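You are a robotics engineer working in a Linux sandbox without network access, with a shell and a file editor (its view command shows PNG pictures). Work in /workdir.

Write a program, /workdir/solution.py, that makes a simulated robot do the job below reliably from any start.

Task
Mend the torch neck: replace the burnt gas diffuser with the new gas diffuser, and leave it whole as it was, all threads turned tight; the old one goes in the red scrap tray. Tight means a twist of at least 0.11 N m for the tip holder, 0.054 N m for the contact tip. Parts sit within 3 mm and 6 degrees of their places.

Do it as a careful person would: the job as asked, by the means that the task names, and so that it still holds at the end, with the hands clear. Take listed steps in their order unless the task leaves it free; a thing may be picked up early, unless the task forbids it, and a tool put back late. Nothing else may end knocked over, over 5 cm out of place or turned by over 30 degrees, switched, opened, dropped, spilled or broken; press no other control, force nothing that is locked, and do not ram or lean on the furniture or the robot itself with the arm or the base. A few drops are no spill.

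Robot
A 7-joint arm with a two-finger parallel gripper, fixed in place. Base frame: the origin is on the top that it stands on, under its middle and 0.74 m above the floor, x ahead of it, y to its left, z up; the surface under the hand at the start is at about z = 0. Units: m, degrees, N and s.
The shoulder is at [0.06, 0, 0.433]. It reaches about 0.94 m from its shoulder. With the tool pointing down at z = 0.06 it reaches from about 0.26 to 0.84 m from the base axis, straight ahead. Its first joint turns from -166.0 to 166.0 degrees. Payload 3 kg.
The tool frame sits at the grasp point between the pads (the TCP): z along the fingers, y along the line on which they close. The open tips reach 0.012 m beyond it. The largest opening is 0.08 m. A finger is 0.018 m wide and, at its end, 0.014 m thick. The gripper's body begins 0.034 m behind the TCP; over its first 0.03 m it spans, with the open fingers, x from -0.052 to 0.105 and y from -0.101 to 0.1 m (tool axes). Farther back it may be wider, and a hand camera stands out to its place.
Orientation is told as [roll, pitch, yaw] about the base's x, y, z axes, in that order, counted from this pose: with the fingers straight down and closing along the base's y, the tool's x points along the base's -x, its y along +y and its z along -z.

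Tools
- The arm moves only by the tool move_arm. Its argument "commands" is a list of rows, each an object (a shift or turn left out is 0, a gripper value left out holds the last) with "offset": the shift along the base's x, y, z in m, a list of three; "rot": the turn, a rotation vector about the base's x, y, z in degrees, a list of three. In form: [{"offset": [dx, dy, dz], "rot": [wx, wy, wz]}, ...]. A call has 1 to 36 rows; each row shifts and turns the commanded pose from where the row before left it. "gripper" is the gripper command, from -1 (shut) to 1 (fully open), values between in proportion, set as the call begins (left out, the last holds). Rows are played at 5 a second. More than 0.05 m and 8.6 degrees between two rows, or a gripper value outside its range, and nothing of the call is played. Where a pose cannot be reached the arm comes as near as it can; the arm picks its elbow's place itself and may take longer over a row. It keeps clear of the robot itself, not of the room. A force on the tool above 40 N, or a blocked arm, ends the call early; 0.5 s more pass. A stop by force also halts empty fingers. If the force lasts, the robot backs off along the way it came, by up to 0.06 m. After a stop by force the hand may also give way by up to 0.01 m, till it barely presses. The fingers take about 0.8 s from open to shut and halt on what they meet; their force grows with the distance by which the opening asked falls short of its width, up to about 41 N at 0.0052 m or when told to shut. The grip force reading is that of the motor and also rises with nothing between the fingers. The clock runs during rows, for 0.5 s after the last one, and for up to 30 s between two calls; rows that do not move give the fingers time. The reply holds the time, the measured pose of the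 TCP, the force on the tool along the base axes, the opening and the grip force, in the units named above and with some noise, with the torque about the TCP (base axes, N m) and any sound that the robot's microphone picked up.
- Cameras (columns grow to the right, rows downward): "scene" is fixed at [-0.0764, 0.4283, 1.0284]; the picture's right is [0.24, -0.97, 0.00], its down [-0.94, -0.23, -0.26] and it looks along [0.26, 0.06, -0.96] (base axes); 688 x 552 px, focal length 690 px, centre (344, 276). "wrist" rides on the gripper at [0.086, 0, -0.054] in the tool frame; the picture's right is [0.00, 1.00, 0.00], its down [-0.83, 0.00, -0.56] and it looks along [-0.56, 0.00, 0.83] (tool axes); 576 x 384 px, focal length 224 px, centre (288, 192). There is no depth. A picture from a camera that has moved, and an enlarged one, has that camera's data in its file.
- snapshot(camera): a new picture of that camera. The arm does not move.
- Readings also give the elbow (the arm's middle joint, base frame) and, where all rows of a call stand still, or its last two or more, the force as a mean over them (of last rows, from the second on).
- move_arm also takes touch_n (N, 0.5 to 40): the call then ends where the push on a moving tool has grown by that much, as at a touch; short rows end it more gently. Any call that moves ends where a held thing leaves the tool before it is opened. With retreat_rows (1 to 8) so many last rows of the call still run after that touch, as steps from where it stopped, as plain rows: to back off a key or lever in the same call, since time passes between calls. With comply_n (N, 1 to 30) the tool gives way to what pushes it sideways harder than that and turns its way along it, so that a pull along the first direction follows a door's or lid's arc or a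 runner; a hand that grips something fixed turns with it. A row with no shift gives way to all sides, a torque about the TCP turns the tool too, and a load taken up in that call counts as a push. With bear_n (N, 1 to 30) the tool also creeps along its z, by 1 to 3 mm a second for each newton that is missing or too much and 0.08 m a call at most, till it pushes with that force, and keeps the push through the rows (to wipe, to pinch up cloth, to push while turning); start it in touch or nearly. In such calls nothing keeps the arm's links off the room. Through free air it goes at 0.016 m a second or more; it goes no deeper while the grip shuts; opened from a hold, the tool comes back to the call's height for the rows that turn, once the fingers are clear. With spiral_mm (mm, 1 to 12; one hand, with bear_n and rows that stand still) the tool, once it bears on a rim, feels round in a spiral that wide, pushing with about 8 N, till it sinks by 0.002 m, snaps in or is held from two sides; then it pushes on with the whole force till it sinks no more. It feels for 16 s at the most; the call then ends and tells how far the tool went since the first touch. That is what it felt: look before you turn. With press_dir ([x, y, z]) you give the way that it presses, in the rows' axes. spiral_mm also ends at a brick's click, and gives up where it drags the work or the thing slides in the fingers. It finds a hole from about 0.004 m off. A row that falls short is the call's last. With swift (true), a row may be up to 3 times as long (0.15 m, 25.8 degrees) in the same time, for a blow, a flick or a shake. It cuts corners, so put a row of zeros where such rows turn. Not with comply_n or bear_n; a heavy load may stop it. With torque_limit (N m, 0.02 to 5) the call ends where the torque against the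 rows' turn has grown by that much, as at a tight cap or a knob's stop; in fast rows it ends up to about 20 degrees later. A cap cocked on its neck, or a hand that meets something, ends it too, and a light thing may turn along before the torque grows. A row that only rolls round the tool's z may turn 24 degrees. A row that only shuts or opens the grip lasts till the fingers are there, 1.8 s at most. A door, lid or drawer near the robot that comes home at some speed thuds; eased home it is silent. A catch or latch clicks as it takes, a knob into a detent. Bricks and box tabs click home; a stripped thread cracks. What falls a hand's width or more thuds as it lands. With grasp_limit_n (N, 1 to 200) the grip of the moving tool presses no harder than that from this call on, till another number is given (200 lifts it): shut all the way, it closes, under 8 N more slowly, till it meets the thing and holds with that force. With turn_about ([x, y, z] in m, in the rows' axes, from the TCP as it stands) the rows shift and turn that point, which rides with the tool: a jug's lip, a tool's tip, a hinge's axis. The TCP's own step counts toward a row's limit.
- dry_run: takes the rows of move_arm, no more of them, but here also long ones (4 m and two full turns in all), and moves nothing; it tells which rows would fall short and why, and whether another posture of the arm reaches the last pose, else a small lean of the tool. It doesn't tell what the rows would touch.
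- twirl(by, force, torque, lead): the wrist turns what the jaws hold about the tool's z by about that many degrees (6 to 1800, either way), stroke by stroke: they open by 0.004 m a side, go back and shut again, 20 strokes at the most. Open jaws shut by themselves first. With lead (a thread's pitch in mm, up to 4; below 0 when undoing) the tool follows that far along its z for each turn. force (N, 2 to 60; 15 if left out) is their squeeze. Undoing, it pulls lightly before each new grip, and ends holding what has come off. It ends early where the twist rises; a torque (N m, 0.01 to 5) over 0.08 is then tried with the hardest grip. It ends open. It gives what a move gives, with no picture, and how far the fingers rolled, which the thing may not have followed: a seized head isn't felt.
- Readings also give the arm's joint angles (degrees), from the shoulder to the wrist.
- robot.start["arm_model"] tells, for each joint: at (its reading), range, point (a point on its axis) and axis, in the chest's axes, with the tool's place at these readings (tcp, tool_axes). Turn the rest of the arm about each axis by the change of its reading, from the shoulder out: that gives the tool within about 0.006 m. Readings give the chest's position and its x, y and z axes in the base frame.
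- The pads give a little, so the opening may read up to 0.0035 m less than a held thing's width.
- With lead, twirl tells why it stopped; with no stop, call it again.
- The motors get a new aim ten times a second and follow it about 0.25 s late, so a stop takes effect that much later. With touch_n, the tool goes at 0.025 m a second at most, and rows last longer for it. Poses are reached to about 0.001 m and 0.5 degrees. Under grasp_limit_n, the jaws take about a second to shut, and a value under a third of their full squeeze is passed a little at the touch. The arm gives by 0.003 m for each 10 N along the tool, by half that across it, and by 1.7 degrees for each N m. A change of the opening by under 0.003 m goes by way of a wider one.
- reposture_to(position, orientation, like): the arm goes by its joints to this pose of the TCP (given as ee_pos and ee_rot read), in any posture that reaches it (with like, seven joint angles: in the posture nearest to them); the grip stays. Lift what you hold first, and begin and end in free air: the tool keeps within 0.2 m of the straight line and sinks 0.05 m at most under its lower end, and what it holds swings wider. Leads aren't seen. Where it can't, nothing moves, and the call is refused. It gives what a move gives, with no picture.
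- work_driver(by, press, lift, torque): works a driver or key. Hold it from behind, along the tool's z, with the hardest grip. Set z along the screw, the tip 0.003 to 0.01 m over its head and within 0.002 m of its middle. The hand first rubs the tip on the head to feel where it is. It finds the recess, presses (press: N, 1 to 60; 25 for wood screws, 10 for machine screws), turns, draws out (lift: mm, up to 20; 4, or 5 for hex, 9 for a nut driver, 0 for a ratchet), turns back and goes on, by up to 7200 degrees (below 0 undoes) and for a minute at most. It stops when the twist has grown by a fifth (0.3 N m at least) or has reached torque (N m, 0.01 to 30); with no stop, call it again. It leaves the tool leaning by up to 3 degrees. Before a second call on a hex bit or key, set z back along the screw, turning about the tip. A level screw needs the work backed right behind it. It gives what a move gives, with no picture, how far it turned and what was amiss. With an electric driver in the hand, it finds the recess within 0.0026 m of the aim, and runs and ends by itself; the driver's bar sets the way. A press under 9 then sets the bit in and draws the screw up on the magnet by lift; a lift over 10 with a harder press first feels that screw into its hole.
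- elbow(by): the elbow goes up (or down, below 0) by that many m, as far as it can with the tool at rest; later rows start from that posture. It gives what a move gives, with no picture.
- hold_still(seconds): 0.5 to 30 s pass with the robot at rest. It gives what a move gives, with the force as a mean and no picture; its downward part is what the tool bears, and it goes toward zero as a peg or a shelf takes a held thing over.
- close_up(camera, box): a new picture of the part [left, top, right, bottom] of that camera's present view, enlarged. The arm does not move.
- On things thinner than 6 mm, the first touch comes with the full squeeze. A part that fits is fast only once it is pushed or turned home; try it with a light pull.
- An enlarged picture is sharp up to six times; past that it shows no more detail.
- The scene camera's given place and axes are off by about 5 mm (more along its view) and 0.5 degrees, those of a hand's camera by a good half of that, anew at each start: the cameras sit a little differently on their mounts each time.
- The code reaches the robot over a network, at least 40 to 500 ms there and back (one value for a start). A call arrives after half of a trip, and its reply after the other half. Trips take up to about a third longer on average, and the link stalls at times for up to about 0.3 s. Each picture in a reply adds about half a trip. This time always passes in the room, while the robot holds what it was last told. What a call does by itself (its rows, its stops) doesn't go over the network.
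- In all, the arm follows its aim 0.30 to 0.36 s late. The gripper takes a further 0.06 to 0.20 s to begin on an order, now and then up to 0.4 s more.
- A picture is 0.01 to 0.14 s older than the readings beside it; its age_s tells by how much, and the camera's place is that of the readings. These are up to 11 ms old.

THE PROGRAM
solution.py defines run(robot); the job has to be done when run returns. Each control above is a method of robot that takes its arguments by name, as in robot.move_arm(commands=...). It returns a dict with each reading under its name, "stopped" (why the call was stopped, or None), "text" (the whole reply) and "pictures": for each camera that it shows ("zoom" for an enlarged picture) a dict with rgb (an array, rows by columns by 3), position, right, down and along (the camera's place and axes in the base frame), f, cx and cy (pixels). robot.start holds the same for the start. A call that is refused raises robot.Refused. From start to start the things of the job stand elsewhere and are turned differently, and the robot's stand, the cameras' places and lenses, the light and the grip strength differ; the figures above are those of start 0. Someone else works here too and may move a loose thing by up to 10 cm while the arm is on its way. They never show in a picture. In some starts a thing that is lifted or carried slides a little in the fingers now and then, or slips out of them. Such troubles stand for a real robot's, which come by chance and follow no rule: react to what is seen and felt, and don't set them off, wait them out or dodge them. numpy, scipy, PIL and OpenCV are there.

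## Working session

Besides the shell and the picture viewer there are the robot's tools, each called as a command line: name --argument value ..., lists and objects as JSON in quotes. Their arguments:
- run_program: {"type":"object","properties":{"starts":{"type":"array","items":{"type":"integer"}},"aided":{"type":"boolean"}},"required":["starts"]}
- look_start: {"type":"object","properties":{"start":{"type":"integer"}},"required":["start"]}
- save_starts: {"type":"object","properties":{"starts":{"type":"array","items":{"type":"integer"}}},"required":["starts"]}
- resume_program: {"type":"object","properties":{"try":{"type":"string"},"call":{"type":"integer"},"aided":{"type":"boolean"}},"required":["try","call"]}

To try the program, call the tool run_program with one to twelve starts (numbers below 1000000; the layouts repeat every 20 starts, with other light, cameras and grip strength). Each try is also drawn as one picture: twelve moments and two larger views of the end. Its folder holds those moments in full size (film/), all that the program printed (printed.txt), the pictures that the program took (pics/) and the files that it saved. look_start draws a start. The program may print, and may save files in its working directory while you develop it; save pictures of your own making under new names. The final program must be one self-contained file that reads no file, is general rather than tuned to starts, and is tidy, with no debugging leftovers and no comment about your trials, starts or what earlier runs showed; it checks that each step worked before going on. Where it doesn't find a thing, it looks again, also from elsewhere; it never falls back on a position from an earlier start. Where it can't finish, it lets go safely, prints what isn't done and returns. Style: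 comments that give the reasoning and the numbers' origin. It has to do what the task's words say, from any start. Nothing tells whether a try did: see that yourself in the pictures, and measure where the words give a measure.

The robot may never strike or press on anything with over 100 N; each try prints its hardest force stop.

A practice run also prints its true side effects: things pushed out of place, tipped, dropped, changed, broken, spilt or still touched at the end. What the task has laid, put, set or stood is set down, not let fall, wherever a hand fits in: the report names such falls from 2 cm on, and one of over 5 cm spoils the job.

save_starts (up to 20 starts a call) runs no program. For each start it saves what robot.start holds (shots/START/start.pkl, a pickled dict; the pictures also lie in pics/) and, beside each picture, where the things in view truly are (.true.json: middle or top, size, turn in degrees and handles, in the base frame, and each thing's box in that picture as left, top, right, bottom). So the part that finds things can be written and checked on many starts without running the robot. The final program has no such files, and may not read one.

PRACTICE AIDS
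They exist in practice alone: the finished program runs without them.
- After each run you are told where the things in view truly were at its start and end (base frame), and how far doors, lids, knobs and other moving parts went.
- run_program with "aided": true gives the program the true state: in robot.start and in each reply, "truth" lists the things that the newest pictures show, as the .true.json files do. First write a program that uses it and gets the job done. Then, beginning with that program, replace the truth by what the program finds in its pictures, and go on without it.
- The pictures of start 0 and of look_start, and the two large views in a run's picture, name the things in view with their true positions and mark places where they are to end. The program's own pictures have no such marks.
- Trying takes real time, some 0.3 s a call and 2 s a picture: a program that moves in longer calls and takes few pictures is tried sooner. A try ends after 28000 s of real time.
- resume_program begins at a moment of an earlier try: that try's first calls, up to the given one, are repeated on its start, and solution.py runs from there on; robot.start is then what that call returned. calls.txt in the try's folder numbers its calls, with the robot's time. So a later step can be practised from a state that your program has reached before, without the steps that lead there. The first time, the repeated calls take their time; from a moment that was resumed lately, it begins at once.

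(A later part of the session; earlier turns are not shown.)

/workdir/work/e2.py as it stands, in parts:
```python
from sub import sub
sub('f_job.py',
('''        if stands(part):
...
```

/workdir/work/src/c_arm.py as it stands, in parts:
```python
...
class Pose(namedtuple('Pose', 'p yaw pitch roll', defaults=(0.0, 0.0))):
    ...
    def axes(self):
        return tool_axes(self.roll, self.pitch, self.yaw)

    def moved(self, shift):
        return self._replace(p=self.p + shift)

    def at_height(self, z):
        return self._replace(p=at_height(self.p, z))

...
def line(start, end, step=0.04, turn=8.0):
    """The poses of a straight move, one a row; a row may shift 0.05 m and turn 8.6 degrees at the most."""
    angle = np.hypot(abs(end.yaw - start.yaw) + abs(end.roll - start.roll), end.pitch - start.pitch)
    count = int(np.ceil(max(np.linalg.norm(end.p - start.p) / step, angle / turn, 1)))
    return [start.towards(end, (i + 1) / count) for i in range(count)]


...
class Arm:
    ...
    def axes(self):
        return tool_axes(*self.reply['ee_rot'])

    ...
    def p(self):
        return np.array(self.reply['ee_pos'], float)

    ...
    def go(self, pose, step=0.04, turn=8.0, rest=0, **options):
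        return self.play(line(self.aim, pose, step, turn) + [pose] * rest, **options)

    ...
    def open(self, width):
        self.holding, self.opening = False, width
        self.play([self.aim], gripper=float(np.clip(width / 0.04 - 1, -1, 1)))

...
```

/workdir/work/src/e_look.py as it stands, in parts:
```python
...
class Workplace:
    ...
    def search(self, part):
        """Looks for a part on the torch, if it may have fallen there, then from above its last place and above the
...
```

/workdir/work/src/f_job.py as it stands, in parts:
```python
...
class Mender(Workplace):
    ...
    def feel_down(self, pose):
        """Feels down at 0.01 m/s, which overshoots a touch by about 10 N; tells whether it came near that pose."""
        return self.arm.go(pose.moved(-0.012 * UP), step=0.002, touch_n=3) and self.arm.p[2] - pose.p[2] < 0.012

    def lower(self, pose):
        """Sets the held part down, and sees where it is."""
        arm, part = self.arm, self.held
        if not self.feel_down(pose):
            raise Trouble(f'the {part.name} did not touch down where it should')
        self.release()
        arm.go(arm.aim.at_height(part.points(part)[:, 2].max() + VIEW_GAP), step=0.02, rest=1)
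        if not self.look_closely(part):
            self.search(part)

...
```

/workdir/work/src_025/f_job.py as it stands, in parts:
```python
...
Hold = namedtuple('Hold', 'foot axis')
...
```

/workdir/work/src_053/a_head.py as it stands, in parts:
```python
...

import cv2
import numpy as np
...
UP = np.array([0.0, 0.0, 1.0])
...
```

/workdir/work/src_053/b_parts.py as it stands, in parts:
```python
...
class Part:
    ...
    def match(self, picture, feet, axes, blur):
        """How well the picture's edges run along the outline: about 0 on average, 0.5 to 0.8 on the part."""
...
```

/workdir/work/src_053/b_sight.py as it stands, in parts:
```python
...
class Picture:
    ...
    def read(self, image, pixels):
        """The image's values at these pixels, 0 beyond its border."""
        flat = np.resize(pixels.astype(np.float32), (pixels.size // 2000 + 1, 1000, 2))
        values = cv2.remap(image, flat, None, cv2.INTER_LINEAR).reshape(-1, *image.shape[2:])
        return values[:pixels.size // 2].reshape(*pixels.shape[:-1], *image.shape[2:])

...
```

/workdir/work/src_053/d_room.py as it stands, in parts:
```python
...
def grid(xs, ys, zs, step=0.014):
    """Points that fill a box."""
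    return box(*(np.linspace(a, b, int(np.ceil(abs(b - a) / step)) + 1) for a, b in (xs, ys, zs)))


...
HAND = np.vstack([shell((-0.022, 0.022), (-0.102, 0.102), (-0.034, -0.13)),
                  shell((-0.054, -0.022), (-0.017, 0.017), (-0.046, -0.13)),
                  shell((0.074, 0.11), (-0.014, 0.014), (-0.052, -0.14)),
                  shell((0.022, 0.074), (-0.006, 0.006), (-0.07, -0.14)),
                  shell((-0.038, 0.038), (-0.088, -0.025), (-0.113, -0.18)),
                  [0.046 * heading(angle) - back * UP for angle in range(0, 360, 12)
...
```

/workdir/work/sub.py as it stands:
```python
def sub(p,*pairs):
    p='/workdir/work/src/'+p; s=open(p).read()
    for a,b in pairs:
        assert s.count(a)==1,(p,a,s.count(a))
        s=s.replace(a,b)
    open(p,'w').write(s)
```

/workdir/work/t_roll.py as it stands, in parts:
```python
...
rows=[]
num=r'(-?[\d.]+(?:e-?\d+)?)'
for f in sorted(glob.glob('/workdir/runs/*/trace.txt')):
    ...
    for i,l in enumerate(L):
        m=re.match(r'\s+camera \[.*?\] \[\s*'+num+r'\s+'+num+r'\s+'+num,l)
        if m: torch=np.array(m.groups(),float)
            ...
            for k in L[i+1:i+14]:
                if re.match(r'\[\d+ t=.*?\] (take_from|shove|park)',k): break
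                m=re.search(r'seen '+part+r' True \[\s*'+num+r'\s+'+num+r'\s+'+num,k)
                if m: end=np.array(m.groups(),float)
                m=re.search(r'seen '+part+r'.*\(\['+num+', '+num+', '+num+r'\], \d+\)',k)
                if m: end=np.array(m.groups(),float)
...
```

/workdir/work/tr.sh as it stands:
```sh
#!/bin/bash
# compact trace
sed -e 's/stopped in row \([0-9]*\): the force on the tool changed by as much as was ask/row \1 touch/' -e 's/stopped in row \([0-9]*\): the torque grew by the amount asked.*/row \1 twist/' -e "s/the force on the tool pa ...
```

```bash
cd /workdir && work/tr.sh runs/065_start16 | grep -v dry_run | tail -48 | cut -c1-190; echo =====; work/tr.sh runs/053_start0 | grep -v dry_run | grep -m1 -A42 "FORCED DROP" | cut -c1-190
```

```text
     hold 0.65 slide 0.2 swing 1
    ! 69 {'touch_n': 3} 106.2 [0.422, 0.3743, 0.0714] [-0.4, 0.3, 125.4] F [0.4, -0.2, -1.8] Tz -0.01 w 0.0267 row 25 touch  []
     seen nozzle True [0.423  0.3737 0.    ]  err [-0.  -1.3 -0.5] S80 tw31 b75 L38 
[73 t=109.1 pic25] take_from_bench:nozzle
     seen nozzle True [0.4227 0.3738 0.    ]  err [-0.3 -1.2 -0.5] S79 tw31 b78 L40 
     grip [0.4229, 0.3743, 0.0699] [0.3, -0.2, 124.9]
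[84 t=126.0 pic27] thread_on:nozzle
   FORCED DROP 18 22 [0.5224, 0.2553, 0.2931]
   SLID nozzle [-171.5  -88.1  257.8] tilt 90 w 0.0001 133.4
    ! 86 {} 133.4 [0.5224, 0.2553, 0.2931] [0.3, -0.2, 124.9] F [0.2, 0.0, 0.4] Tz 0.02 w 0.0001 the held thing left the tool  []
   TROUBLE in thread_on it slipped out of the fingers []
   MOVED gas nozzle [0.495, 0.446, 0.014] [0.502, 0.457, 0.014] 90 135.1
[88 t=138.7 pic27] search:nozzle
     seen nozzle False [0.5223 0.2548 0.2232]  err None 0.14 0.24 ([0.502, 0.457, 0.014], 90)
     seen nozzle True [0.4633 0.4859 0.0133] [ 0.8101 -0.5863  0.    ] err [ 0.6  0.4 -0.7] S32 L36 S33 L33 S17 L48 tw56 b251? S18 L30 S16 L43 S5 L90 tw31 b183 ([0.502, 0.457, 0.014], 90)
[105 t=148.9 pic38] take_from_bench:nozzle
     seen nozzle True [0.4625 0.4846 0.0133] [ 0.8124 -0.5831  0.    ] err [-0.1 -0.7 -0.7] S10 L66 tw29 b155 ([0.502, 0.457, 0.014], 90)
     grip [0.5183, 0.4447, 0.0152] [0.0, 30.0, -36.0]
[116 t=172.2 pic40] park:nozzle
     elbow [98.5, 52.2, -43.9, 117.3, -3.7, 38.4, 117.7]
     hold 0.55 slide 22.9 swing 34
   TROUBLE in check_hold the nozzle has slid in the fingers []
   TROUBLE in park the nozzle has slid in the fingers []
   SLID nozzle [ -0.4   0.5 -27. ] tilt 5 w 0.026 181.9
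[124 t=181.9 pic41] park:nozzle
     elbow [114.7, 61.4, -56.0, 115.9, 1.7, 54.1, 118.3]
     hold 0.52 slide -0.8 swing -2
   TROUBLE in park the nozzle did not touch down where it should []
[131 t=194.9 pic42] park:nozzle
     elbow [89.3, 39.8, -36.0, 124.9, -3.3, 32.3, 116.4]
     hold 0.49 slide 2.7 swing -0
   TROUBLE in park the nozzle did not touch down where it should []
[138 t=208.4 pic43] park:nozzle
     elbow [82.7, 35.4, -34.2, 133.7, -38.9, 8.5, 109.2]
     hold 0.48 slide 5.8 swing 2
   TROUBLE in park the nozzle did not touch down where it should []
[145 t=221.9 pic44] park:nozzle
     hold 0.51 slide 3.3 swing 0
   TROUBLE in park the nozzle did not touch down where it should []
[151 t=233.9 pic45] park:nozzle
     hold 0.53 slide 7.0 swing 2
   TROUBLE in check_hold the nozzle has slid in the fingers []
   TROUBLE in park the nozzle has slid in the fingers []
   SLID nozzle [ -1.7   0.2 -33.5] tilt 34 w 0.026 239.2
[156 t=239.2 pic46] park:nozzle
     elbow [23.1, 40.1, 9.5, 105.5, -143.5, -32.7, 74.8]
     hold 0.50 slide -0.2 swing -0
   TROUBLE in park the nozzle did not touch down where it should []
=====
   FORCED DROP ('nozzle', 'park') [0.0705, 0.5491, 0.2972]
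   SLID nozzle [ 79.9  21.6 243. ] tilt 65 w 0.0 68.7
    ! 45 {} 68.7 [0.0705, 0.5491, 0.2972] [0.1, -0.2, -149.7] F [-0.4, 0.3, -0.4] Tz -0.02 w 0.0 the held thing left the tool  []
   TROUBLE in park it slipped out of the fingers []
[47 t=73.7 pic15] search:nozzle
     seen nozzle False [0.0707 0.5491 0.2267]  err None 0.15 0.23 ([0.15, 0.57, 0.032], 65)
     seen nozzle True [0.117  0.5416 0.0133] [0.6686 0.5849 0.4592] err [-0.5 -0.1  3.6] S22 L33 S26 L46 tw27 b133? S25 L37 S11 L47 tw31 b68? S15 L75 tw44 b206 ([0.15, 0.57, 0.032], 65)
[63 t=84.5 pic25] take_from_bench:nozzle
     seen nozzle True [0.1174 0.5403 0.0133] [0.6878 0.6031 0.4041] err [ 0.7 -0.4  0.9] S14 L54 tw45 b181 ([0.15, 0.57, 0.032], 65)
     grip [0.1231, 0.5466, 0.0267] [-0.1, -0.1, -150.0]
     inhand nozzle [-1.4 -0.8 -4.2] tilt 59 w 0.026 111.7
[74 t=111.7 pic27] park:nozzle
     hold 0.56 slide 93.3 swing -11
   TROUBLE in check_hold the nozzle has slid in the fingers []
   TROUBLE in park the nozzle has slid in the fingers []
   SLID nozzle [ 76.5  -0.7 -50.6] tilt 83 w 0.026 122.2
[79 t=122.2 pic28] park:nozzle
     hold 0.48 slide 4.3 swing -1
   TROUBLE in park the nozzle did not touch down where it should []
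[87 t=137.7 pic29] park:nozzle
   SLID nozzle [ 74.8  -0.2 -48.7] tilt 5 w 0.0259 140.6
     hold 0.22 slide 4.7 swing -2
   TROUBLE in park the nozzle did not touch down where it should []
[93 t=149.6 pic30] park:nozzle
     hold 0.26 slide 4.5 swing 0
   TROUBLE in park the nozzle did not touch down where it should []
   SLID nozzle [-56.6 -65.4  32.3] tilt 90 w 0.0 162.3
    ! 99 {} 162.3 [0.0206, 0.5479, 0.1366] [-0.3, 54.8, -169.7] F [0.0, 0.8, -0.1] Tz 0.0 w 0.0 stopped in row 5: the held thing left the tool; the commanded pose is  thud []
[103 t=169.4 pic31] search:nozzle
     seen nozzle True [0.0069 0.5635 0.0133] [0.0966 0.9953 0.    ] err [ 0.6 -1.2 -0.7] S20 L52 tw50 b243 S23 L41 S21 L42 tw26 b78? S25 L32 S15 L89 tw40 b253 ([0.011, 0.613, 0.014], 90)
[111 t=172.3 pic37] take_from_bench:nozzle
     seen nozzle True [0.0077 0.5643 0.0133] [0.0913 0.9958 0.    ] err [ 1.2 -0.4 -0.7] S9 L54 tw44 b231 ([0.011, 0.613, 0.014], 90)
     grip [0.0139, 0.6317, 0.0149] [-0.1, -10.0, -95.5]
[123 t=196.3 pic39] park:nozzle
     hold 0.58 slide 0.1 swing 0
    ! 129 {'touch_n': 3} 210.2 [0.0317, 0.5494, 0.0687] [0.2, 75.0, 165.0] F [0.3, -0.4, 1.0] Tz 0.0 w 0.026 row 25 touch  []
     seen nozzle True [0.0278 0.5507 0.    ]  err [ 0.8 -0.3 -0.5] S80 tw26 b117 L18 
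[133 t=213.9 pic42] take_from_torch:tip holder
     elbow [104.7, 24.5, -28.0, 121.6, 26.1, 42.4, 43.8]
[142 t=232.5 pic42] unscrew:tip holder
    ! 144 {'touch_n': 8} 237.2 [0.19, 0.5502, 0.1523] [0.0, -0.3, -119.5] F [-0.4, -0.3, 0.2] Tz -0.01 w 0.0162 row 5 touche  []
    ! 150 {'touch_n': 8} 250.6 [0.1895, 0.5491, 0.1526] [-0.1, -0.1, -119.3] F [-2.3, -1.6, 0.3] Tz -0.01 w 0.0161 row 6 touche  []
    ! 156 {'touch_n': 8} 263.4 [0.1889, 0.5475, 0.1536] [0.0, -0.2, -120.1] F [-2.8, -1.0, 1.4] Tz 0.0 w 0.016 row 6 touche  []
```

```bash
cd /workdir && work/tr.sh runs/065_start11 | grep -v dry_run | grep -B14 -A12 -E "FORCE40|passed its limit" | cut -c1-200; for s in 2 15 17; do echo "== $s"; grep -B3 -A3 "arm fell short" runs/065_start$s/trace.txt | cut -c1-300; done
```

```text
   TROUBLE in park it slipped out of the fingers []
[424 t=772.2 pic109] search:nozzle
     seen nozzle False [0.0477 0.4501 0.2251]  err None 0.18 0.13 ([0.118, 0.5, 0.014], 90)
     seen nozzle True [0.1082 0.4518 0.0133] [0.181  0.9835 0.    ] err [-1.  -0.5 -0.7] S12 L81 tw41 b215 ([0.118, 0.5, 0.014], 90)
[436 t=784.4 pic115] take_from_bench:nozzle
     seen nozzle True [0.1087 0.4525 0.0133] [0.1857 0.9826 0.    ] err [-0.3  0.1 -0.7] S21 L77 tw43 b189 ([0.118, 0.5, 0.014], 90)
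   TROUBLE in take_from_bench the nozzle needs another grip []
[445 t=805.1 pic117] take_from_bench:nozzle
     elbow [59.2, 35.0, 22.5, 121.8, -21.4, 37.5, -162.4]
     seen nozzle True [0.1086 0.4523 0.0133] [0.1831 0.9831 0.    ] err [-0.5 -0.1 -0.7] S13 L83 tw41 b194 ([0.118, 0.5, 0.014], 90)
     grip [0.1102, 0.4615, 0.0242] [-0.3, 25.0, -129.9]
     inhand nozzle [-6.6 -1.8 16.4] tilt 111 w 0.0263 826.4
[457 t=826.4 pic119] park:nozzle
   SLID nozzle [-42.9   1.1  27.1] tilt 161 w 0.0255 833.6
    ! 459 {} 833.6 [0.0292, 0.4968, 0.103] [0.2, 24.9, 90.4] F [-0.5, -0.5, 1.5] Tz -0.01 w 0.0255 stopped in row 31: FORCE40
   TROUBLE in park the force on the hand was too high []
[461 t=835.8 pic119] park:nozzle
   SLID nozzle [-38.6   0.5  26.7] tilt 157 w 0.0255 838.5
    ! 463 {} 838.5 [0.0157, 0.4873, 0.1012] [-0.8, 23.6, 90.1] F [0.2, 0.2, 1.0] Tz 0.01 w 0.0255 stopped in row 8: the force on the tool passed its limit at 45 N (the   []
   TROUBLE in park the force on the hand was too high []
[465 t=840.7 pic119] park:nozzle
   SLID nozzle [-32.2   1.9  26.7] tilt 162 w 0.0255 843.5
     hold 0.43 slide 10.6 swing 45
   SLID nozzle [-31.7   1.   24.6] tilt 162 w 0.026 845.6
    ! 469 {'touch_n': 3} 845.6 [0.0293, 0.4931, 0.1015] [0.3, 9.0, 89.8] F [-0.2, -1.4, -2.0] Tz 0.05 w 0.026 row 3 touche  []
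   TROUBLE in park the nozzle did not touch down where it should []
[471 t=847.8 pic120] park:nozzle
   SLID nozzle [-16.9   0.4  18.9] tilt 124 w 0.026 851.5
     hold 0.68 slide -7.3 swing 35
   TROUBLE in check_hold the nozzle has slid in the fingers []
   TROUBLE in park the nozzle has slid in the fingers []
== 2
     seen nozzle True [0.5311 0.0641 0.0133] [-0.9143 -0.405   0.    ] err [-2.2 -0.5 -0.7] S22 L50 tw27 b123? S18 L37 S13 L82 tw40 b212 ([0.489, 0.045, 0.014], 90)
[604 t=1094.9 pic157] take_from_bench:nozzle
    ! 607 move_arm {} 1108.3 [0.4558, 0.0419, 0.0856] [-0.3, 38.9, -174.5] F [0.3, 0.6, 0.2] Tz 0.0 w 0.0379   ['out of reach, approached as far as the arm can: row 17 (row 17: joint 5 at its end (1 is at the shoulder); short by 0.018 m and 6.0 degrees)']
   TROUBLE in take_from_bench the arm fell short []
[610 t=1111.8 pic157] take_from_bench:nozzle
[611 t=1113.9 pic157] straighten
     elbow [-77.7, 42.2, 59.6, 159.2, -163.7, 38.2, -57.9]
== 15
[72 t=101.8 pic26] park:nozzle
     hold 0.73 slide 1.0 swing 1
    ! 76 move_arm {'touch_n': 3} 110.0 [0.0316, 0.5454, 0.1016] [0.4, -50.4, 122.3] F [-0.4, -0.1, -1.9] Tz -0.01 w 0.0257   ['out of reach, approached as far as the arm can: row 8 (row 8: joint 6 at its end (1 is at the shoulder); short by 0.004 m and 1.0 degrees)']
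   TROUBLE in park the arm fell short []
[78 t=111.8 pic27] park:nozzle
     elbow [34.8, 57.5, 44.0, 140.4, -18.4, -32.8, -50.3]
    ! 80 dry_run {} None None None F None Tz 0 w None   ['would fall short: row 3, 4, 5, 6, 7, 8, 11, 12 (row 3: joint 6 at its end (1 is at the shoulder); short by 0.005 m and 6.0 degrees; another posture of the arm reaches the last pose)']
== 17
     elbow [-0.7, 77.5, 66.9, 161.8, -149.5, 90.6, 118.1]
    ! 84 dry_run {} None None None F None Tz 0 w None   ["would fall short: row 6, 7, 8, 9, 10 (row 6: the arm would meet the robot's body; short by 0.023 m and 0.0 degrees; another posture of the arm reaches the last pose)"]
    ! 86 move_arm {} 145.2 [0.079, 0.3974, 0.2362] [0.1, -31.1, 50.4] F [0.2, 0.5, 0.6] Tz 0.0 w 0.0378   ["out of reach, approached as far as the arm can: row 5 (row 5: the arm would meet the robot's body; short by 0.02 m and 3.0 degrees)"]
   TROUBLE in straighten the arm fell short []
   TROUBLE in take_from_bench the arm fell short []
    ! 88 dry_run {} None None None F None Tz 0 w None   ["would fall short: row 1, 2, 3, 4, 5, 6 (row 1: the arm would meet the robot's body; short by 0.01 m and 0.0 degrees; another posture of the arm reaches the last pose)"]
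[88 t=146.3 pic29] take_from_bench:nozzle
[89 t=148.0 pic29] straighten
```

```bash
cd /workdir/work && cat > e5.py <<'EOF'
from sub import sub
sub('f_job.py',
('''        """Feels down at 0.01 m/s, which overshoots a touch by about 10 N; tells whether it came near that pose."""
        return self.arm.go(pose.moved(-0.012 * UP), step=0.002, touch_n=3) and self.arm.p[2] - pose.p[2] < 0.012
''','''        """Feels down at 0.01 m/s, which overshoots a touch by about 10 N: to 0.012 m under that pose, and on while
        palm and camera clear the bench. Tells whether it touched down; 0.012 m too early, it has met something else."""
        lowest = min(pose.p[2] - 0.012, max(0.003 - (HAND @ pose.axes[2]).min(), 0.0))
        return self.arm.go(pose.at_height(lowest), step=0.002, touch_n=3) and self.arm.p[2] - pose.p[2] < 0.012
'''),
('''        if not self.feel_down(pose):
''','''        if not self.feel_down(pose):
            # The part may not sit in the fingers as it seemed to: at the worst, it hangs down from them by its end.
            self.hold = Hold(part.height * UP, -UP)
'''))
EOF
python e5.py; cat > t_roll2.py <<'EOF'
import re,glob,numpy as np,sys
import matplotlib; matplotlib.use('Agg'); import matplotlib.pyplot as plt
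num=r'(-?[\d.]+(?:e-?\d+)?)'
R=[]
for f in sorted(sum([glob.glob(f'/workdir/runs/{r}_*/trace.txt') for r in sys.argv[1:]],[])):
    L=open(f).read().split('\n')
    for i,l in enumerate(L):
        m=re.match(r'\s+camera \[.*?\] \[\s*'+num+r'\s+'+num+r'\s+'+num,l)
        if m: T=np.array(m.groups(),float); c,s=np.cos(np.radians(T[2])),np.sin(np.radians(T[2])); M=np.array([[c,-s],[s,c]])
        m=re.match(r'\[\d+ t=.*?\] (park|thread_on):',l)
        if m: step=m.group(1)
        m=re.search(r'FORCED DROP (\d+) (\d+) \['+num+', '+num+', '+num,l)
        if m:
            v=np.array(m.groups(),float); end=None
            for k in L[i+1:]:
                if re.match(r'\[\d+ t=.*?\] (take_from|shove|park)',k): break
                q=re.search(r'seen nozzle.*\(\['+num+', '+num+', '+num+r'\], \d+\)',k) or re.search(r'seen nozzle True \[\s*'+num+r'\s+'+num+r'\s+'+num,k) or re.search(r'MOVED gas nozzle \[.*?\] \['+num+', '+num+', '+num,k)
                if q: end=np.array(q.groups(),float)
            if end is None: print('?',f); continue
            R.append((step,v[0]/v[1],(v[2:4]-T[:2])@M,v[4],(end[:2]-T[:2])@M,end[2],f.split('/')[-2]))
fig,ax=plt.subplots(1,2,figsize=(14,7))
for r in R:
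    a=ax[int(r[0]=='thread_on')]; a.plot(*np.array([r[2],r[4]]).T,'-',c='r' if r[5]<0 else '0.7',lw=.6); a.plot(*r[4],'k.')
    if r[5]<0 or np.linalg.norm(r[2]-r[4])>.17: print(r[6],r[0],round(r[1],2),r[2].round(2),r[3],r[4].round(2),r[5])
for a,t in zip(ax,('park','thread_on')): a.set_xlim(-.4,.4); a.set_ylim(-.4,.45); a.set_aspect(1); a.grid(); a.set_title(t)
plt.tight_layout(); plt.savefig('rolls_a.png',dpi=70); print(len(R))
EOF
python t_roll2.py 058 065
```

```text
Traceback (most recent call last):
  File "/workdir/work/t_roll2.py", line 2, in <module>
    import matplotlib; matplotlib.use('Agg'); import matplotlib.pyplot as plt
    ^^^^^^^^^^^^^^^^^
ModuleNotFoundError: No module named 'matplotlib'
```

View /workdir/work/rolls_a.png

```text
The path /workdir/work/rolls_a.png does not exist. Please provide a valid path.
```

```bash
cd /workdir/work && python - <<'EOF'
s=open('t_roll2.py').read()
s=s.replace("import matplotlib; matplotlib.use('Agg'); import matplotlib.pyplot as plt","import cv2")
s=s[:s.index("fig,ax")]+'''img=np.full((560,1120,3),255,np.uint8)
def px(p,k): return (int(280+560*k+p[0]*700),int(280-p[1]*700))
for k in (0,1):
    for g in np.arange(-.4,.41,.1): cv2.line(img,px((g,-.4),k),px((g,.4),k),(220,220,220)); cv2.line(img,px((-.4,g),k),px((.4,g),k),(220,220,220))
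    cv2.rectangle(img,px((-.04,-.044),k),px((.1375,.044),k),(160,120,0),1)
for r in R:
    k=int(r[0]=='thread_on'); cv2.line(img,px(r[2],k),px(r[4],k),(0,0,255) if r[5]<0 else (170,170,170)); cv2.circle(img,px(r[4],k),3,(0,0,0),-1)
    if r[5]<0 or np.linalg.norm(r[2]-r[4])>.17: print(r[6],r[0],round(r[1],2),r[2].round(2),r[3],r[4].round(2),r[5])
cv2.imwrite('rolls_a.png',img); print(len(R))
'''
open('t_roll2.py','w').write(s)
EOF
python t_roll2.py 058 065
```

```text
058_start0 thread_on 0.39 [0.   0.12] 0.2948 [0.07 0.52] -0.726
058_start1 thread_on 0.83 [ 0. -0.] 0.2917 [0.26 0.69] -0.726
058_start10 park 0.14 [-0.    0.09] 0.2809 [-0.02  0.64] -0.726
058_start7 thread_on 0.81 [0. 0.] 0.2925 [0.   0.18] 0.014
058_start8 thread_on 0.74 [-0.  0.] 0.2946 [0.03 0.19] 0.014
065_start13 thread_on 0.77 [ 0. -0.] 0.2926 [0.22 0.26] -0.726
065_start15 park 0.67 [-0.    0.16] 0.1549 [0.23 0.28] 0.014
065_start16 thread_on 0.82 [0. 0.] 0.2931 [0.13 0.16] 0.014
065_start17 thread_on 0.73 [0. 0.] 0.294 [-0.    0.29] 0.014
065_start17 thread_on 0.68 [0. 0.] 0.2968 [ 0.23 -0.21] 0.013
065_start17 thread_on 0.74 [-0. -0.] 0.2945 [0.   0.44] -0.726
065_start18 park 0.14 [-0.    0.09] 0.2955 [0.03 0.45] -0.726
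065_start4 park 0.84 [-0.    0.16] 0.1139 [-0.3   0.16] 0.014
065_start9 park 0.23 [-0.    0.13] 0.2956 [-0.01  0.31] 0.013
168
```

View /workdir/work/rolls_a.png

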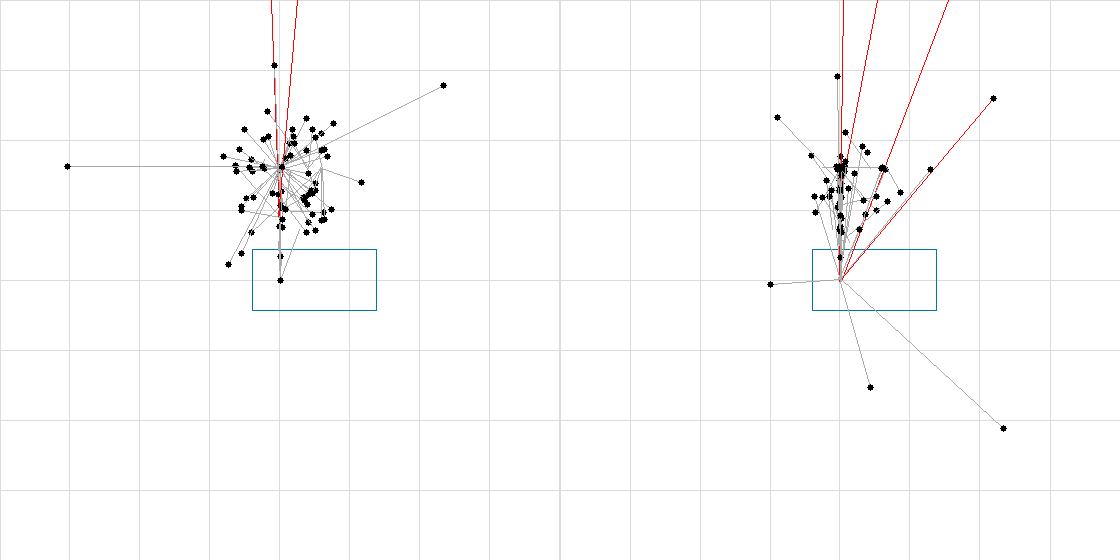

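```bash
cd /workdir/work && cat build.sh && wc -l src/* && ls /workdir /workdir/runs | tail -40
```

```text
#!/bin/bash
cd /workdir/work/src
cat a_head.py c_arm.py d_room.py b_sight.py b_parts.py e_look.py f_job.py > /workdir/solution.py
for x in "$@"; do cat z_$x.py >> /workdir/solution.py; done
python -c "import ast;ast.parse(open('/workdir/solution.py').read())" && wc -l /workdir/solution.py
python -m pyflakes /workdir/solution.py 2>/dev/null | head
    79 src/a_head.py
   233 src/b_parts.py
   197 src/b_sight.py
   230 src/c_arm.py
   120 src/d_room.py
   347 src/e_look.py
   566 src/f_job.py
   103 src/z_dev.py
     9 src/z_drops.py
    14 src/z_ends.py
    23 src/z_nozzle.py
    36 src/z_probe.py
    27 src/z_probe_old.py
    92 src/z_survey.py
    42 src/z_torture.py
    24 src/z_wedge.py
  2142 total
056_start213
056_start214
056_start215
056_start216
056_start217
056_start218
056_start219
057_start132
057_start205
057_start213
058_start0
058_start1
058_start10
058_start11
058_start2
058_start3
058_start4
058_start5
058_start6
058_start7
058_start8
058_start9
059_start9
060_start11
061_start9
062_start11
063_start4
064_start2
065_start11
065_start12
065_start13
065_start15
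065_start16
065_start17
065_start18
065_start2
065_start4
065_start5
065_start6
065_start9
```

```bash
cd /workdir/work && cat src/a_head* src/c_arm*
```

```text
"""Mend a torch neck: swap its burnt gas diffuser for the new one.

From the bottom up, the torch's upright stem carries the diffuser, a spatter ring, the tip holder (on a thread, with
the contact tip screwed into it) and, over them all, the nozzle (a push fit). The robot stands the nozzle, the holder
and the ring on the bench, sets the burnt diffuser into the scrap tray, and builds the torch up again with the new one.

Big things are found by their colours, the parts by matching their outlines to the edges in the hand camera's
pictures. Each part is looked at before it is taken from the bench, while it is held and after it is put; when it is
not as expected, it is set down or searched for, and its step starts over. A part that has fallen is stood up again,
after a shove into the open if it lies hemmed in. Units are m, degrees and N.
"""
from collections import Counter, namedtuple
from functools import cached_property, lru_cache, partial
from itertools import chain, groupby, islice, product, takewhile

import cv2
import numpy as np
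from scipy.spatial import ConvexHull
from scipy.spatial.transform import Rotation

UP = np.array([0.0, 0.0, 1.0])


class Trouble(Exception):
    """A step did not work; the caller may look again and retry."""


class Jolt(Trouble):
    """The robot stopped a call at its force limit."""


class Failure(Exception):
    """A step cannot be done."""


def heading(degrees):
    """The level unit vector at this angle from the base's x."""
    return np.array([np.cos(np.radians(degrees)), np.sin(np.radians(degrees)), 0.0])


def bearing(vector):
    return float(np.degrees(np.arctan2(vector[1], vector[0])))


def wrap(degrees):
    return (degrees + 180.0) % 360.0 - 180.0


def unit(vector):
    return vector / np.linalg.norm(vector, axis=-1, keepdims=True)


def cross(a, b):
    """As numpy's, for two single vectors and ten times as fast."""
    return np.array([a[1] * b[2] - a[2] * b[1], a[2] * b[0] - a[0] * b[2], a[0] * b[1] - a[1] * b[0]])


def at_height(point, z):
    return np.array([point[0], point[1], z], float)


def spin(degrees):
    return Rotation.from_euler('z', degrees, degrees=True).as_matrix()


def box(*values):
    """All combinations of these xs, ys and zs; of two each, they are a box's corners."""
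    return np.array(list(product(*values)), float)


def cost_of(option):
    return option[0]


def cheapest(options):
    """The things of a list of options (cost, thing), in the order of their costs."""
    return [thing for _, thing in sorted(options, key=cost_of)]


# ---------------------------------------------------------------- the arm

SHOULDER = np.array([0.06, 0.0, 0.433])
TOOL_DOWN = np.diag([-1.0, 1.0, -1.0])
# From the arm's model: the wrist's centre lies 0.207 m behind the TCP and 0.088 m aside; upper arm and forearm
# are 0.327 and 0.393 m long, the latter cranked by 12 degrees. The elbow's stops leave 0.20 to 0.72 m between
# shoulder and wrist; keep inside that.
WRIST_BACK, WRIST_ASIDE, UPPER_ARM, FOREARM, CRANK = 0.207, 0.088, 0.327, 0.393, np.radians(12)
WRIST_NEAREST, WRIST_FARTHEST = 0.235, 0.690
# The last joint reads about (bearing of the TCP - yaw) and runs from -209 to 119 degrees: so yaw - bearing may
# lie in this range, with a reserve for the elbow's swing.
YAW_RANGE = (-105.0, 195.0)
# As stated for the robot: the fingertips' reach beyond the TCP, and the rows in one call.
FINGER_REACH, MOST_ROWS = 0.012, 36
# The thinnest thing gripped reads 0.008 m, so jaws that read less than this are empty.
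EMPTY = 0.006


@lru_cache(maxsize=4096)
def tool_axes(roll, pitch, yaw):
    return Rotation.from_euler('xyz', [roll, pitch, yaw], degrees=True).as_matrix() @ TOOL_DOWN


class Pose(namedtuple('Pose', 'p yaw pitch roll', defaults=(0.0, 0.0))):
    """A place of the TCP with a yaw that counts whole turns. Pitch is the lean about the jaws' closing line."""

    @property
    def axes(self):
        return tool_axes(self.roll, self.pitch, self.yaw)

    def moved(self, shift):
        return self._replace(p=self.p + shift)

    def at_height(self, z):
        return self._replace(p=at_height(self.p, z))

    def backed(self, distance):
        return self.moved(-distance * self.axes[:, 2])

    def towards(self, other, share):
        return Pose(*(a + (b - a) * share for a, b in zip(self, other)))

    def resembles(self, other):
        """Whether the two are within 0.02 m and about 20 degrees."""
        return np.linalg.norm(self.p - other.p) < 0.02 and abs(self.axes - other.axes).max() < 0.35


def line(start, end, step=0.04, turn=8.0):
    """The poses of a straight move, one a row; a row may shift 0.05 m and turn 8.6 degrees at the most."""
    angle = np.hypot(abs(end.yaw - start.yaw) + abs(end.roll - start.roll), end.pitch - start.pitch)
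    count = int(np.ceil(max(np.linalg.norm(end.p - start.p) / step, angle / turn, 1)))
    return [start.towards(end, (i + 1) / count) for i in range(count)]


def wrist_frame(pose):
    """The wrist's centre, the forearm's axis and the axis of the wrist's hinge, with the elbow upright. The hinge
    is square to forearm and tool, and the centre square to it beside the tool: two rounds settle that."""
    along = pose.axes[:, 2]
    flange = pose.p - WRIST_BACK * along
    hinge = heading(bearing(flange - SHOULDER) + 90)
    for _ in range(2):
        out = flange - WRIST_ASIDE * unit(cross(along, hinge)) - SHOULDER
        span, left = np.linalg.norm(out), heading(bearing(out) + 90)
        dip = CRANK + np.arccos(min((span ** 2 + FOREARM ** 2 - UPPER_ARM ** 2) / (2 * span * FOREARM), 1))
        forearm = (np.cos(dip) * out + np.sin(dip) * cross(left, out)) / span
        hinge = unit(cross(forearm, along))
        hinge *= np.copysign(1, hinge @ left)
    return flange - WRIST_ASIDE * cross(along, hinge), forearm, hinge


def turns_wrist_over(pose):
    """Whether the fingers point outwards beyond the forearm, or within 9 degrees of that."""
    wrist, forearm, _ = wrist_frame(pose)
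    return cross(forearm, pose.axes[:, 2]) @ heading(bearing(wrist - SHOULDER) + 90) < np.sin(np.radians(9))


def overreach(pose):
    """How far the wrist lies beyond (+) or short of (-) its comfortable range."""
    span = np.linalg.norm(wrist_frame(pose)[0] - SHOULDER)
    return span - np.clip(span, WRIST_NEAREST, WRIST_FARTHEST)


def within_reach(pose):
    """The pose, shifted to or from the base as far as the reach needs."""
    outward = heading(bearing(pose.p - SHOULDER))
    for _ in range(8):
        excess = overreach(pose)
        if abs(excess) < 0.0005:
            break
        pose = pose.moved(-excess * outward)
    return pose


def yaws_like(yaw, point, period=360.0):
    """All yaws, equal to this one but for whole periods, that the last joint allows at that point."""
    low, high = bearing(point - SHOULDER) + np.array(YAW_RANGE)
    return np.arange(low + (yaw - low) % period, high, period)


class Arm:
    """Moves the tool and keeps account of the commanded pose, which the robot does not tell."""

    def __init__(self, robot):
        self.robot = robot
        self.reply = robot.start
        self.holding = False
        self.opening = self.width
        self.take_over()

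    @property
    def axes(self):
        return tool_axes(*self.reply['ee_rot'])

    @property
    def p(self):
        return np.array(self.reply['ee_pos'], float)

    @property
    def width(self):
        return self.reply['grip_width']

    @property
    def twisted(self):
        """Whether upper arm or forearm has rolled about a quarter turn from the posture with the elbow upright."""
        joints = self.reply['joint angles']
        return abs(joints[2]) > 80 or abs(joints[4]) > 100

    def take_over(self):
        """After a call that ended early, the commanded pose is where the tool is. The last joint tells which
        whole turn the yaw is in."""
        roll, pitch, yaw = self.reply['ee_rot']
        about = bearing(self.p - SHOULDER) - self.reply['joint angles'][6]
        self.aim = Pose(self.p, about + wrap(yaw - about), pitch, roll)
        self.arrivals = 1

    def rows(self, poses):
        return [{'offset': (pose.p - before.p).tolist(),
                 'rot': Rotation.from_matrix(pose.axes @ before.axes.T).as_rotvec(degrees=True).tolist()}
                for before, pose in zip([self.aim] + poses, poses)]

    def play(self, poses, **options):
        """Plays the poses; tells whether a touch or a twist ended them early."""
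        for first in range(0, len(poses), MOST_ROWS):
            batch = poses[first:first + MOST_ROWS]
            self.reply = self.robot.move_arm(commands=self.rows(batch), **options)
            stop, fell_short = self.reply['stopped'] or '', 'out of reach' in self.reply['text']
            self.aim = batch[-1]
            if stop or fell_short or 'bear_n' in options:
                self.take_over()
            if self.holding and (self.width < EMPTY or 'left the tool' in stop):
                self.holding = False
                raise Trouble('it slipped out of the fingers')
            if 'passed its limit' in stop:
                raise Jolt('the force on the hand was too high')
            if stop and ('touch_n' in options or 'torque_limit' in options or 'bear_n' in options):
                return True
            if stop or fell_short:
                raise Trouble(stop or 'the arm fell short')
        return False

    def go(self, pose, step=0.04, turn=8.0, rest=0, **options):
        return self.play(line(self.aim, pose, step, turn) + [pose] * rest, **options)

    def shift(self, dz, **options):
        return self.go(self.aim.moved(dz * UP), **options)

    def arrive(self, path):
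        """Plays a path through free air, seeing to the elbow after each 35 degrees of lean, which swing it up to
        0.08 m aside; but the robot turns its wrist over and back in time only if it gets the path in one piece.
        The tool then rests within some 0.5 mm of its command, on either side: the mean of these misses is the error
        of the account."""
        pitch, leg_lean = self.aim.pitch, np.inf if any(map(turns_wrist_over, path)) else 35
        for number, leg in groupby(path + path[-1:], lambda pose: abs(pose.pitch - pitch) // leg_lean):
            if number:
                self.raise_elbow()
            self.play(list(leg))
        self.arrivals += 1
        self.aim = self.aim.moved((self.p - self.aim.p) / min(self.arrivals, 10))

    def make_up_height(self):
        """The arm may stick 0.0015 m over or under its command: this commands the rest of the way."""
        wanted, self.aim = self.aim, self.aim.at_height(self.p[2])
        self.go(wanted, rest=1)

    def open(self, width):
        self.holding, self.opening = False, width
        self.play([self.aim], gripper=float(np.clip(width / 0.04 - 1, -1, 1)))

    def shut(self):
        """First slowly, under 8 N, so as to flick nothing away; then with the full force. That is as high as the
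        robot's force limit, so squeezing a fixed part may end the call, and so may a part that settles between the
        pads: the jaws are then told once more. Their width tells what they have got."""
        self.play([self.aim], gripper=-1.0, grasp_limit_n=7)
        try:
            self.play([self.aim], gripper=-1.0, grasp_limit_n=200)
        except Trouble:
            self.play([self.aim], gripper=-1.0)

    def give_way(self):
        """Takes the side load off the tool: the arm gives 0.00015 m for each newton across it."""
        self.go(self.aim.moved(0.00015 * at_height(self.reply['force'], 0.0)))

    def can_play(self, poses):
        """Asks the robot whether a path is within its joints' range and clear of its own body."""
        picked = [poses[i] for i in np.unique(np.linspace(0, len(poses) - 1, MOST_ROWS).round().astype(int))]
        try:
            return 'fall short' not in self.robot.dry_run(commands=self.rows(picked))['text']
        except self.robot.Refused:
            return False

    def raise_elbow(self):
        """The elbow drifts aside as the tool turns, while the plans count on its being upright; up to 0.08 m of
        that shifts the wrist by 0.03 m at most."""
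        left = heading(bearing(wrist_frame(self.aim)[0] - SHOULDER) + 90)
        if abs((self.reply['elbow'] - SHOULDER) @ left) > 0.08:
            self.reply = self.robot.elbow(by=0.3)
            self.take_over()

    def reposture(self, pose):
        """Goes by the joints to a downward pose high over the bench, with the elbow upright; tells whether it could."""
        turn = bearing(pose.p - SHOULDER)
        try:
            self.reply = self.robot.reposture_to(position=pose.p.tolist(), orientation=[0, 0, wrap(pose.yaw)],
                                                 like=[turn, 0, 0, 110, 0, 70, turn - pose.yaw])
        except self.robot.Refused:
            return False
        self.take_over()
        return True
```

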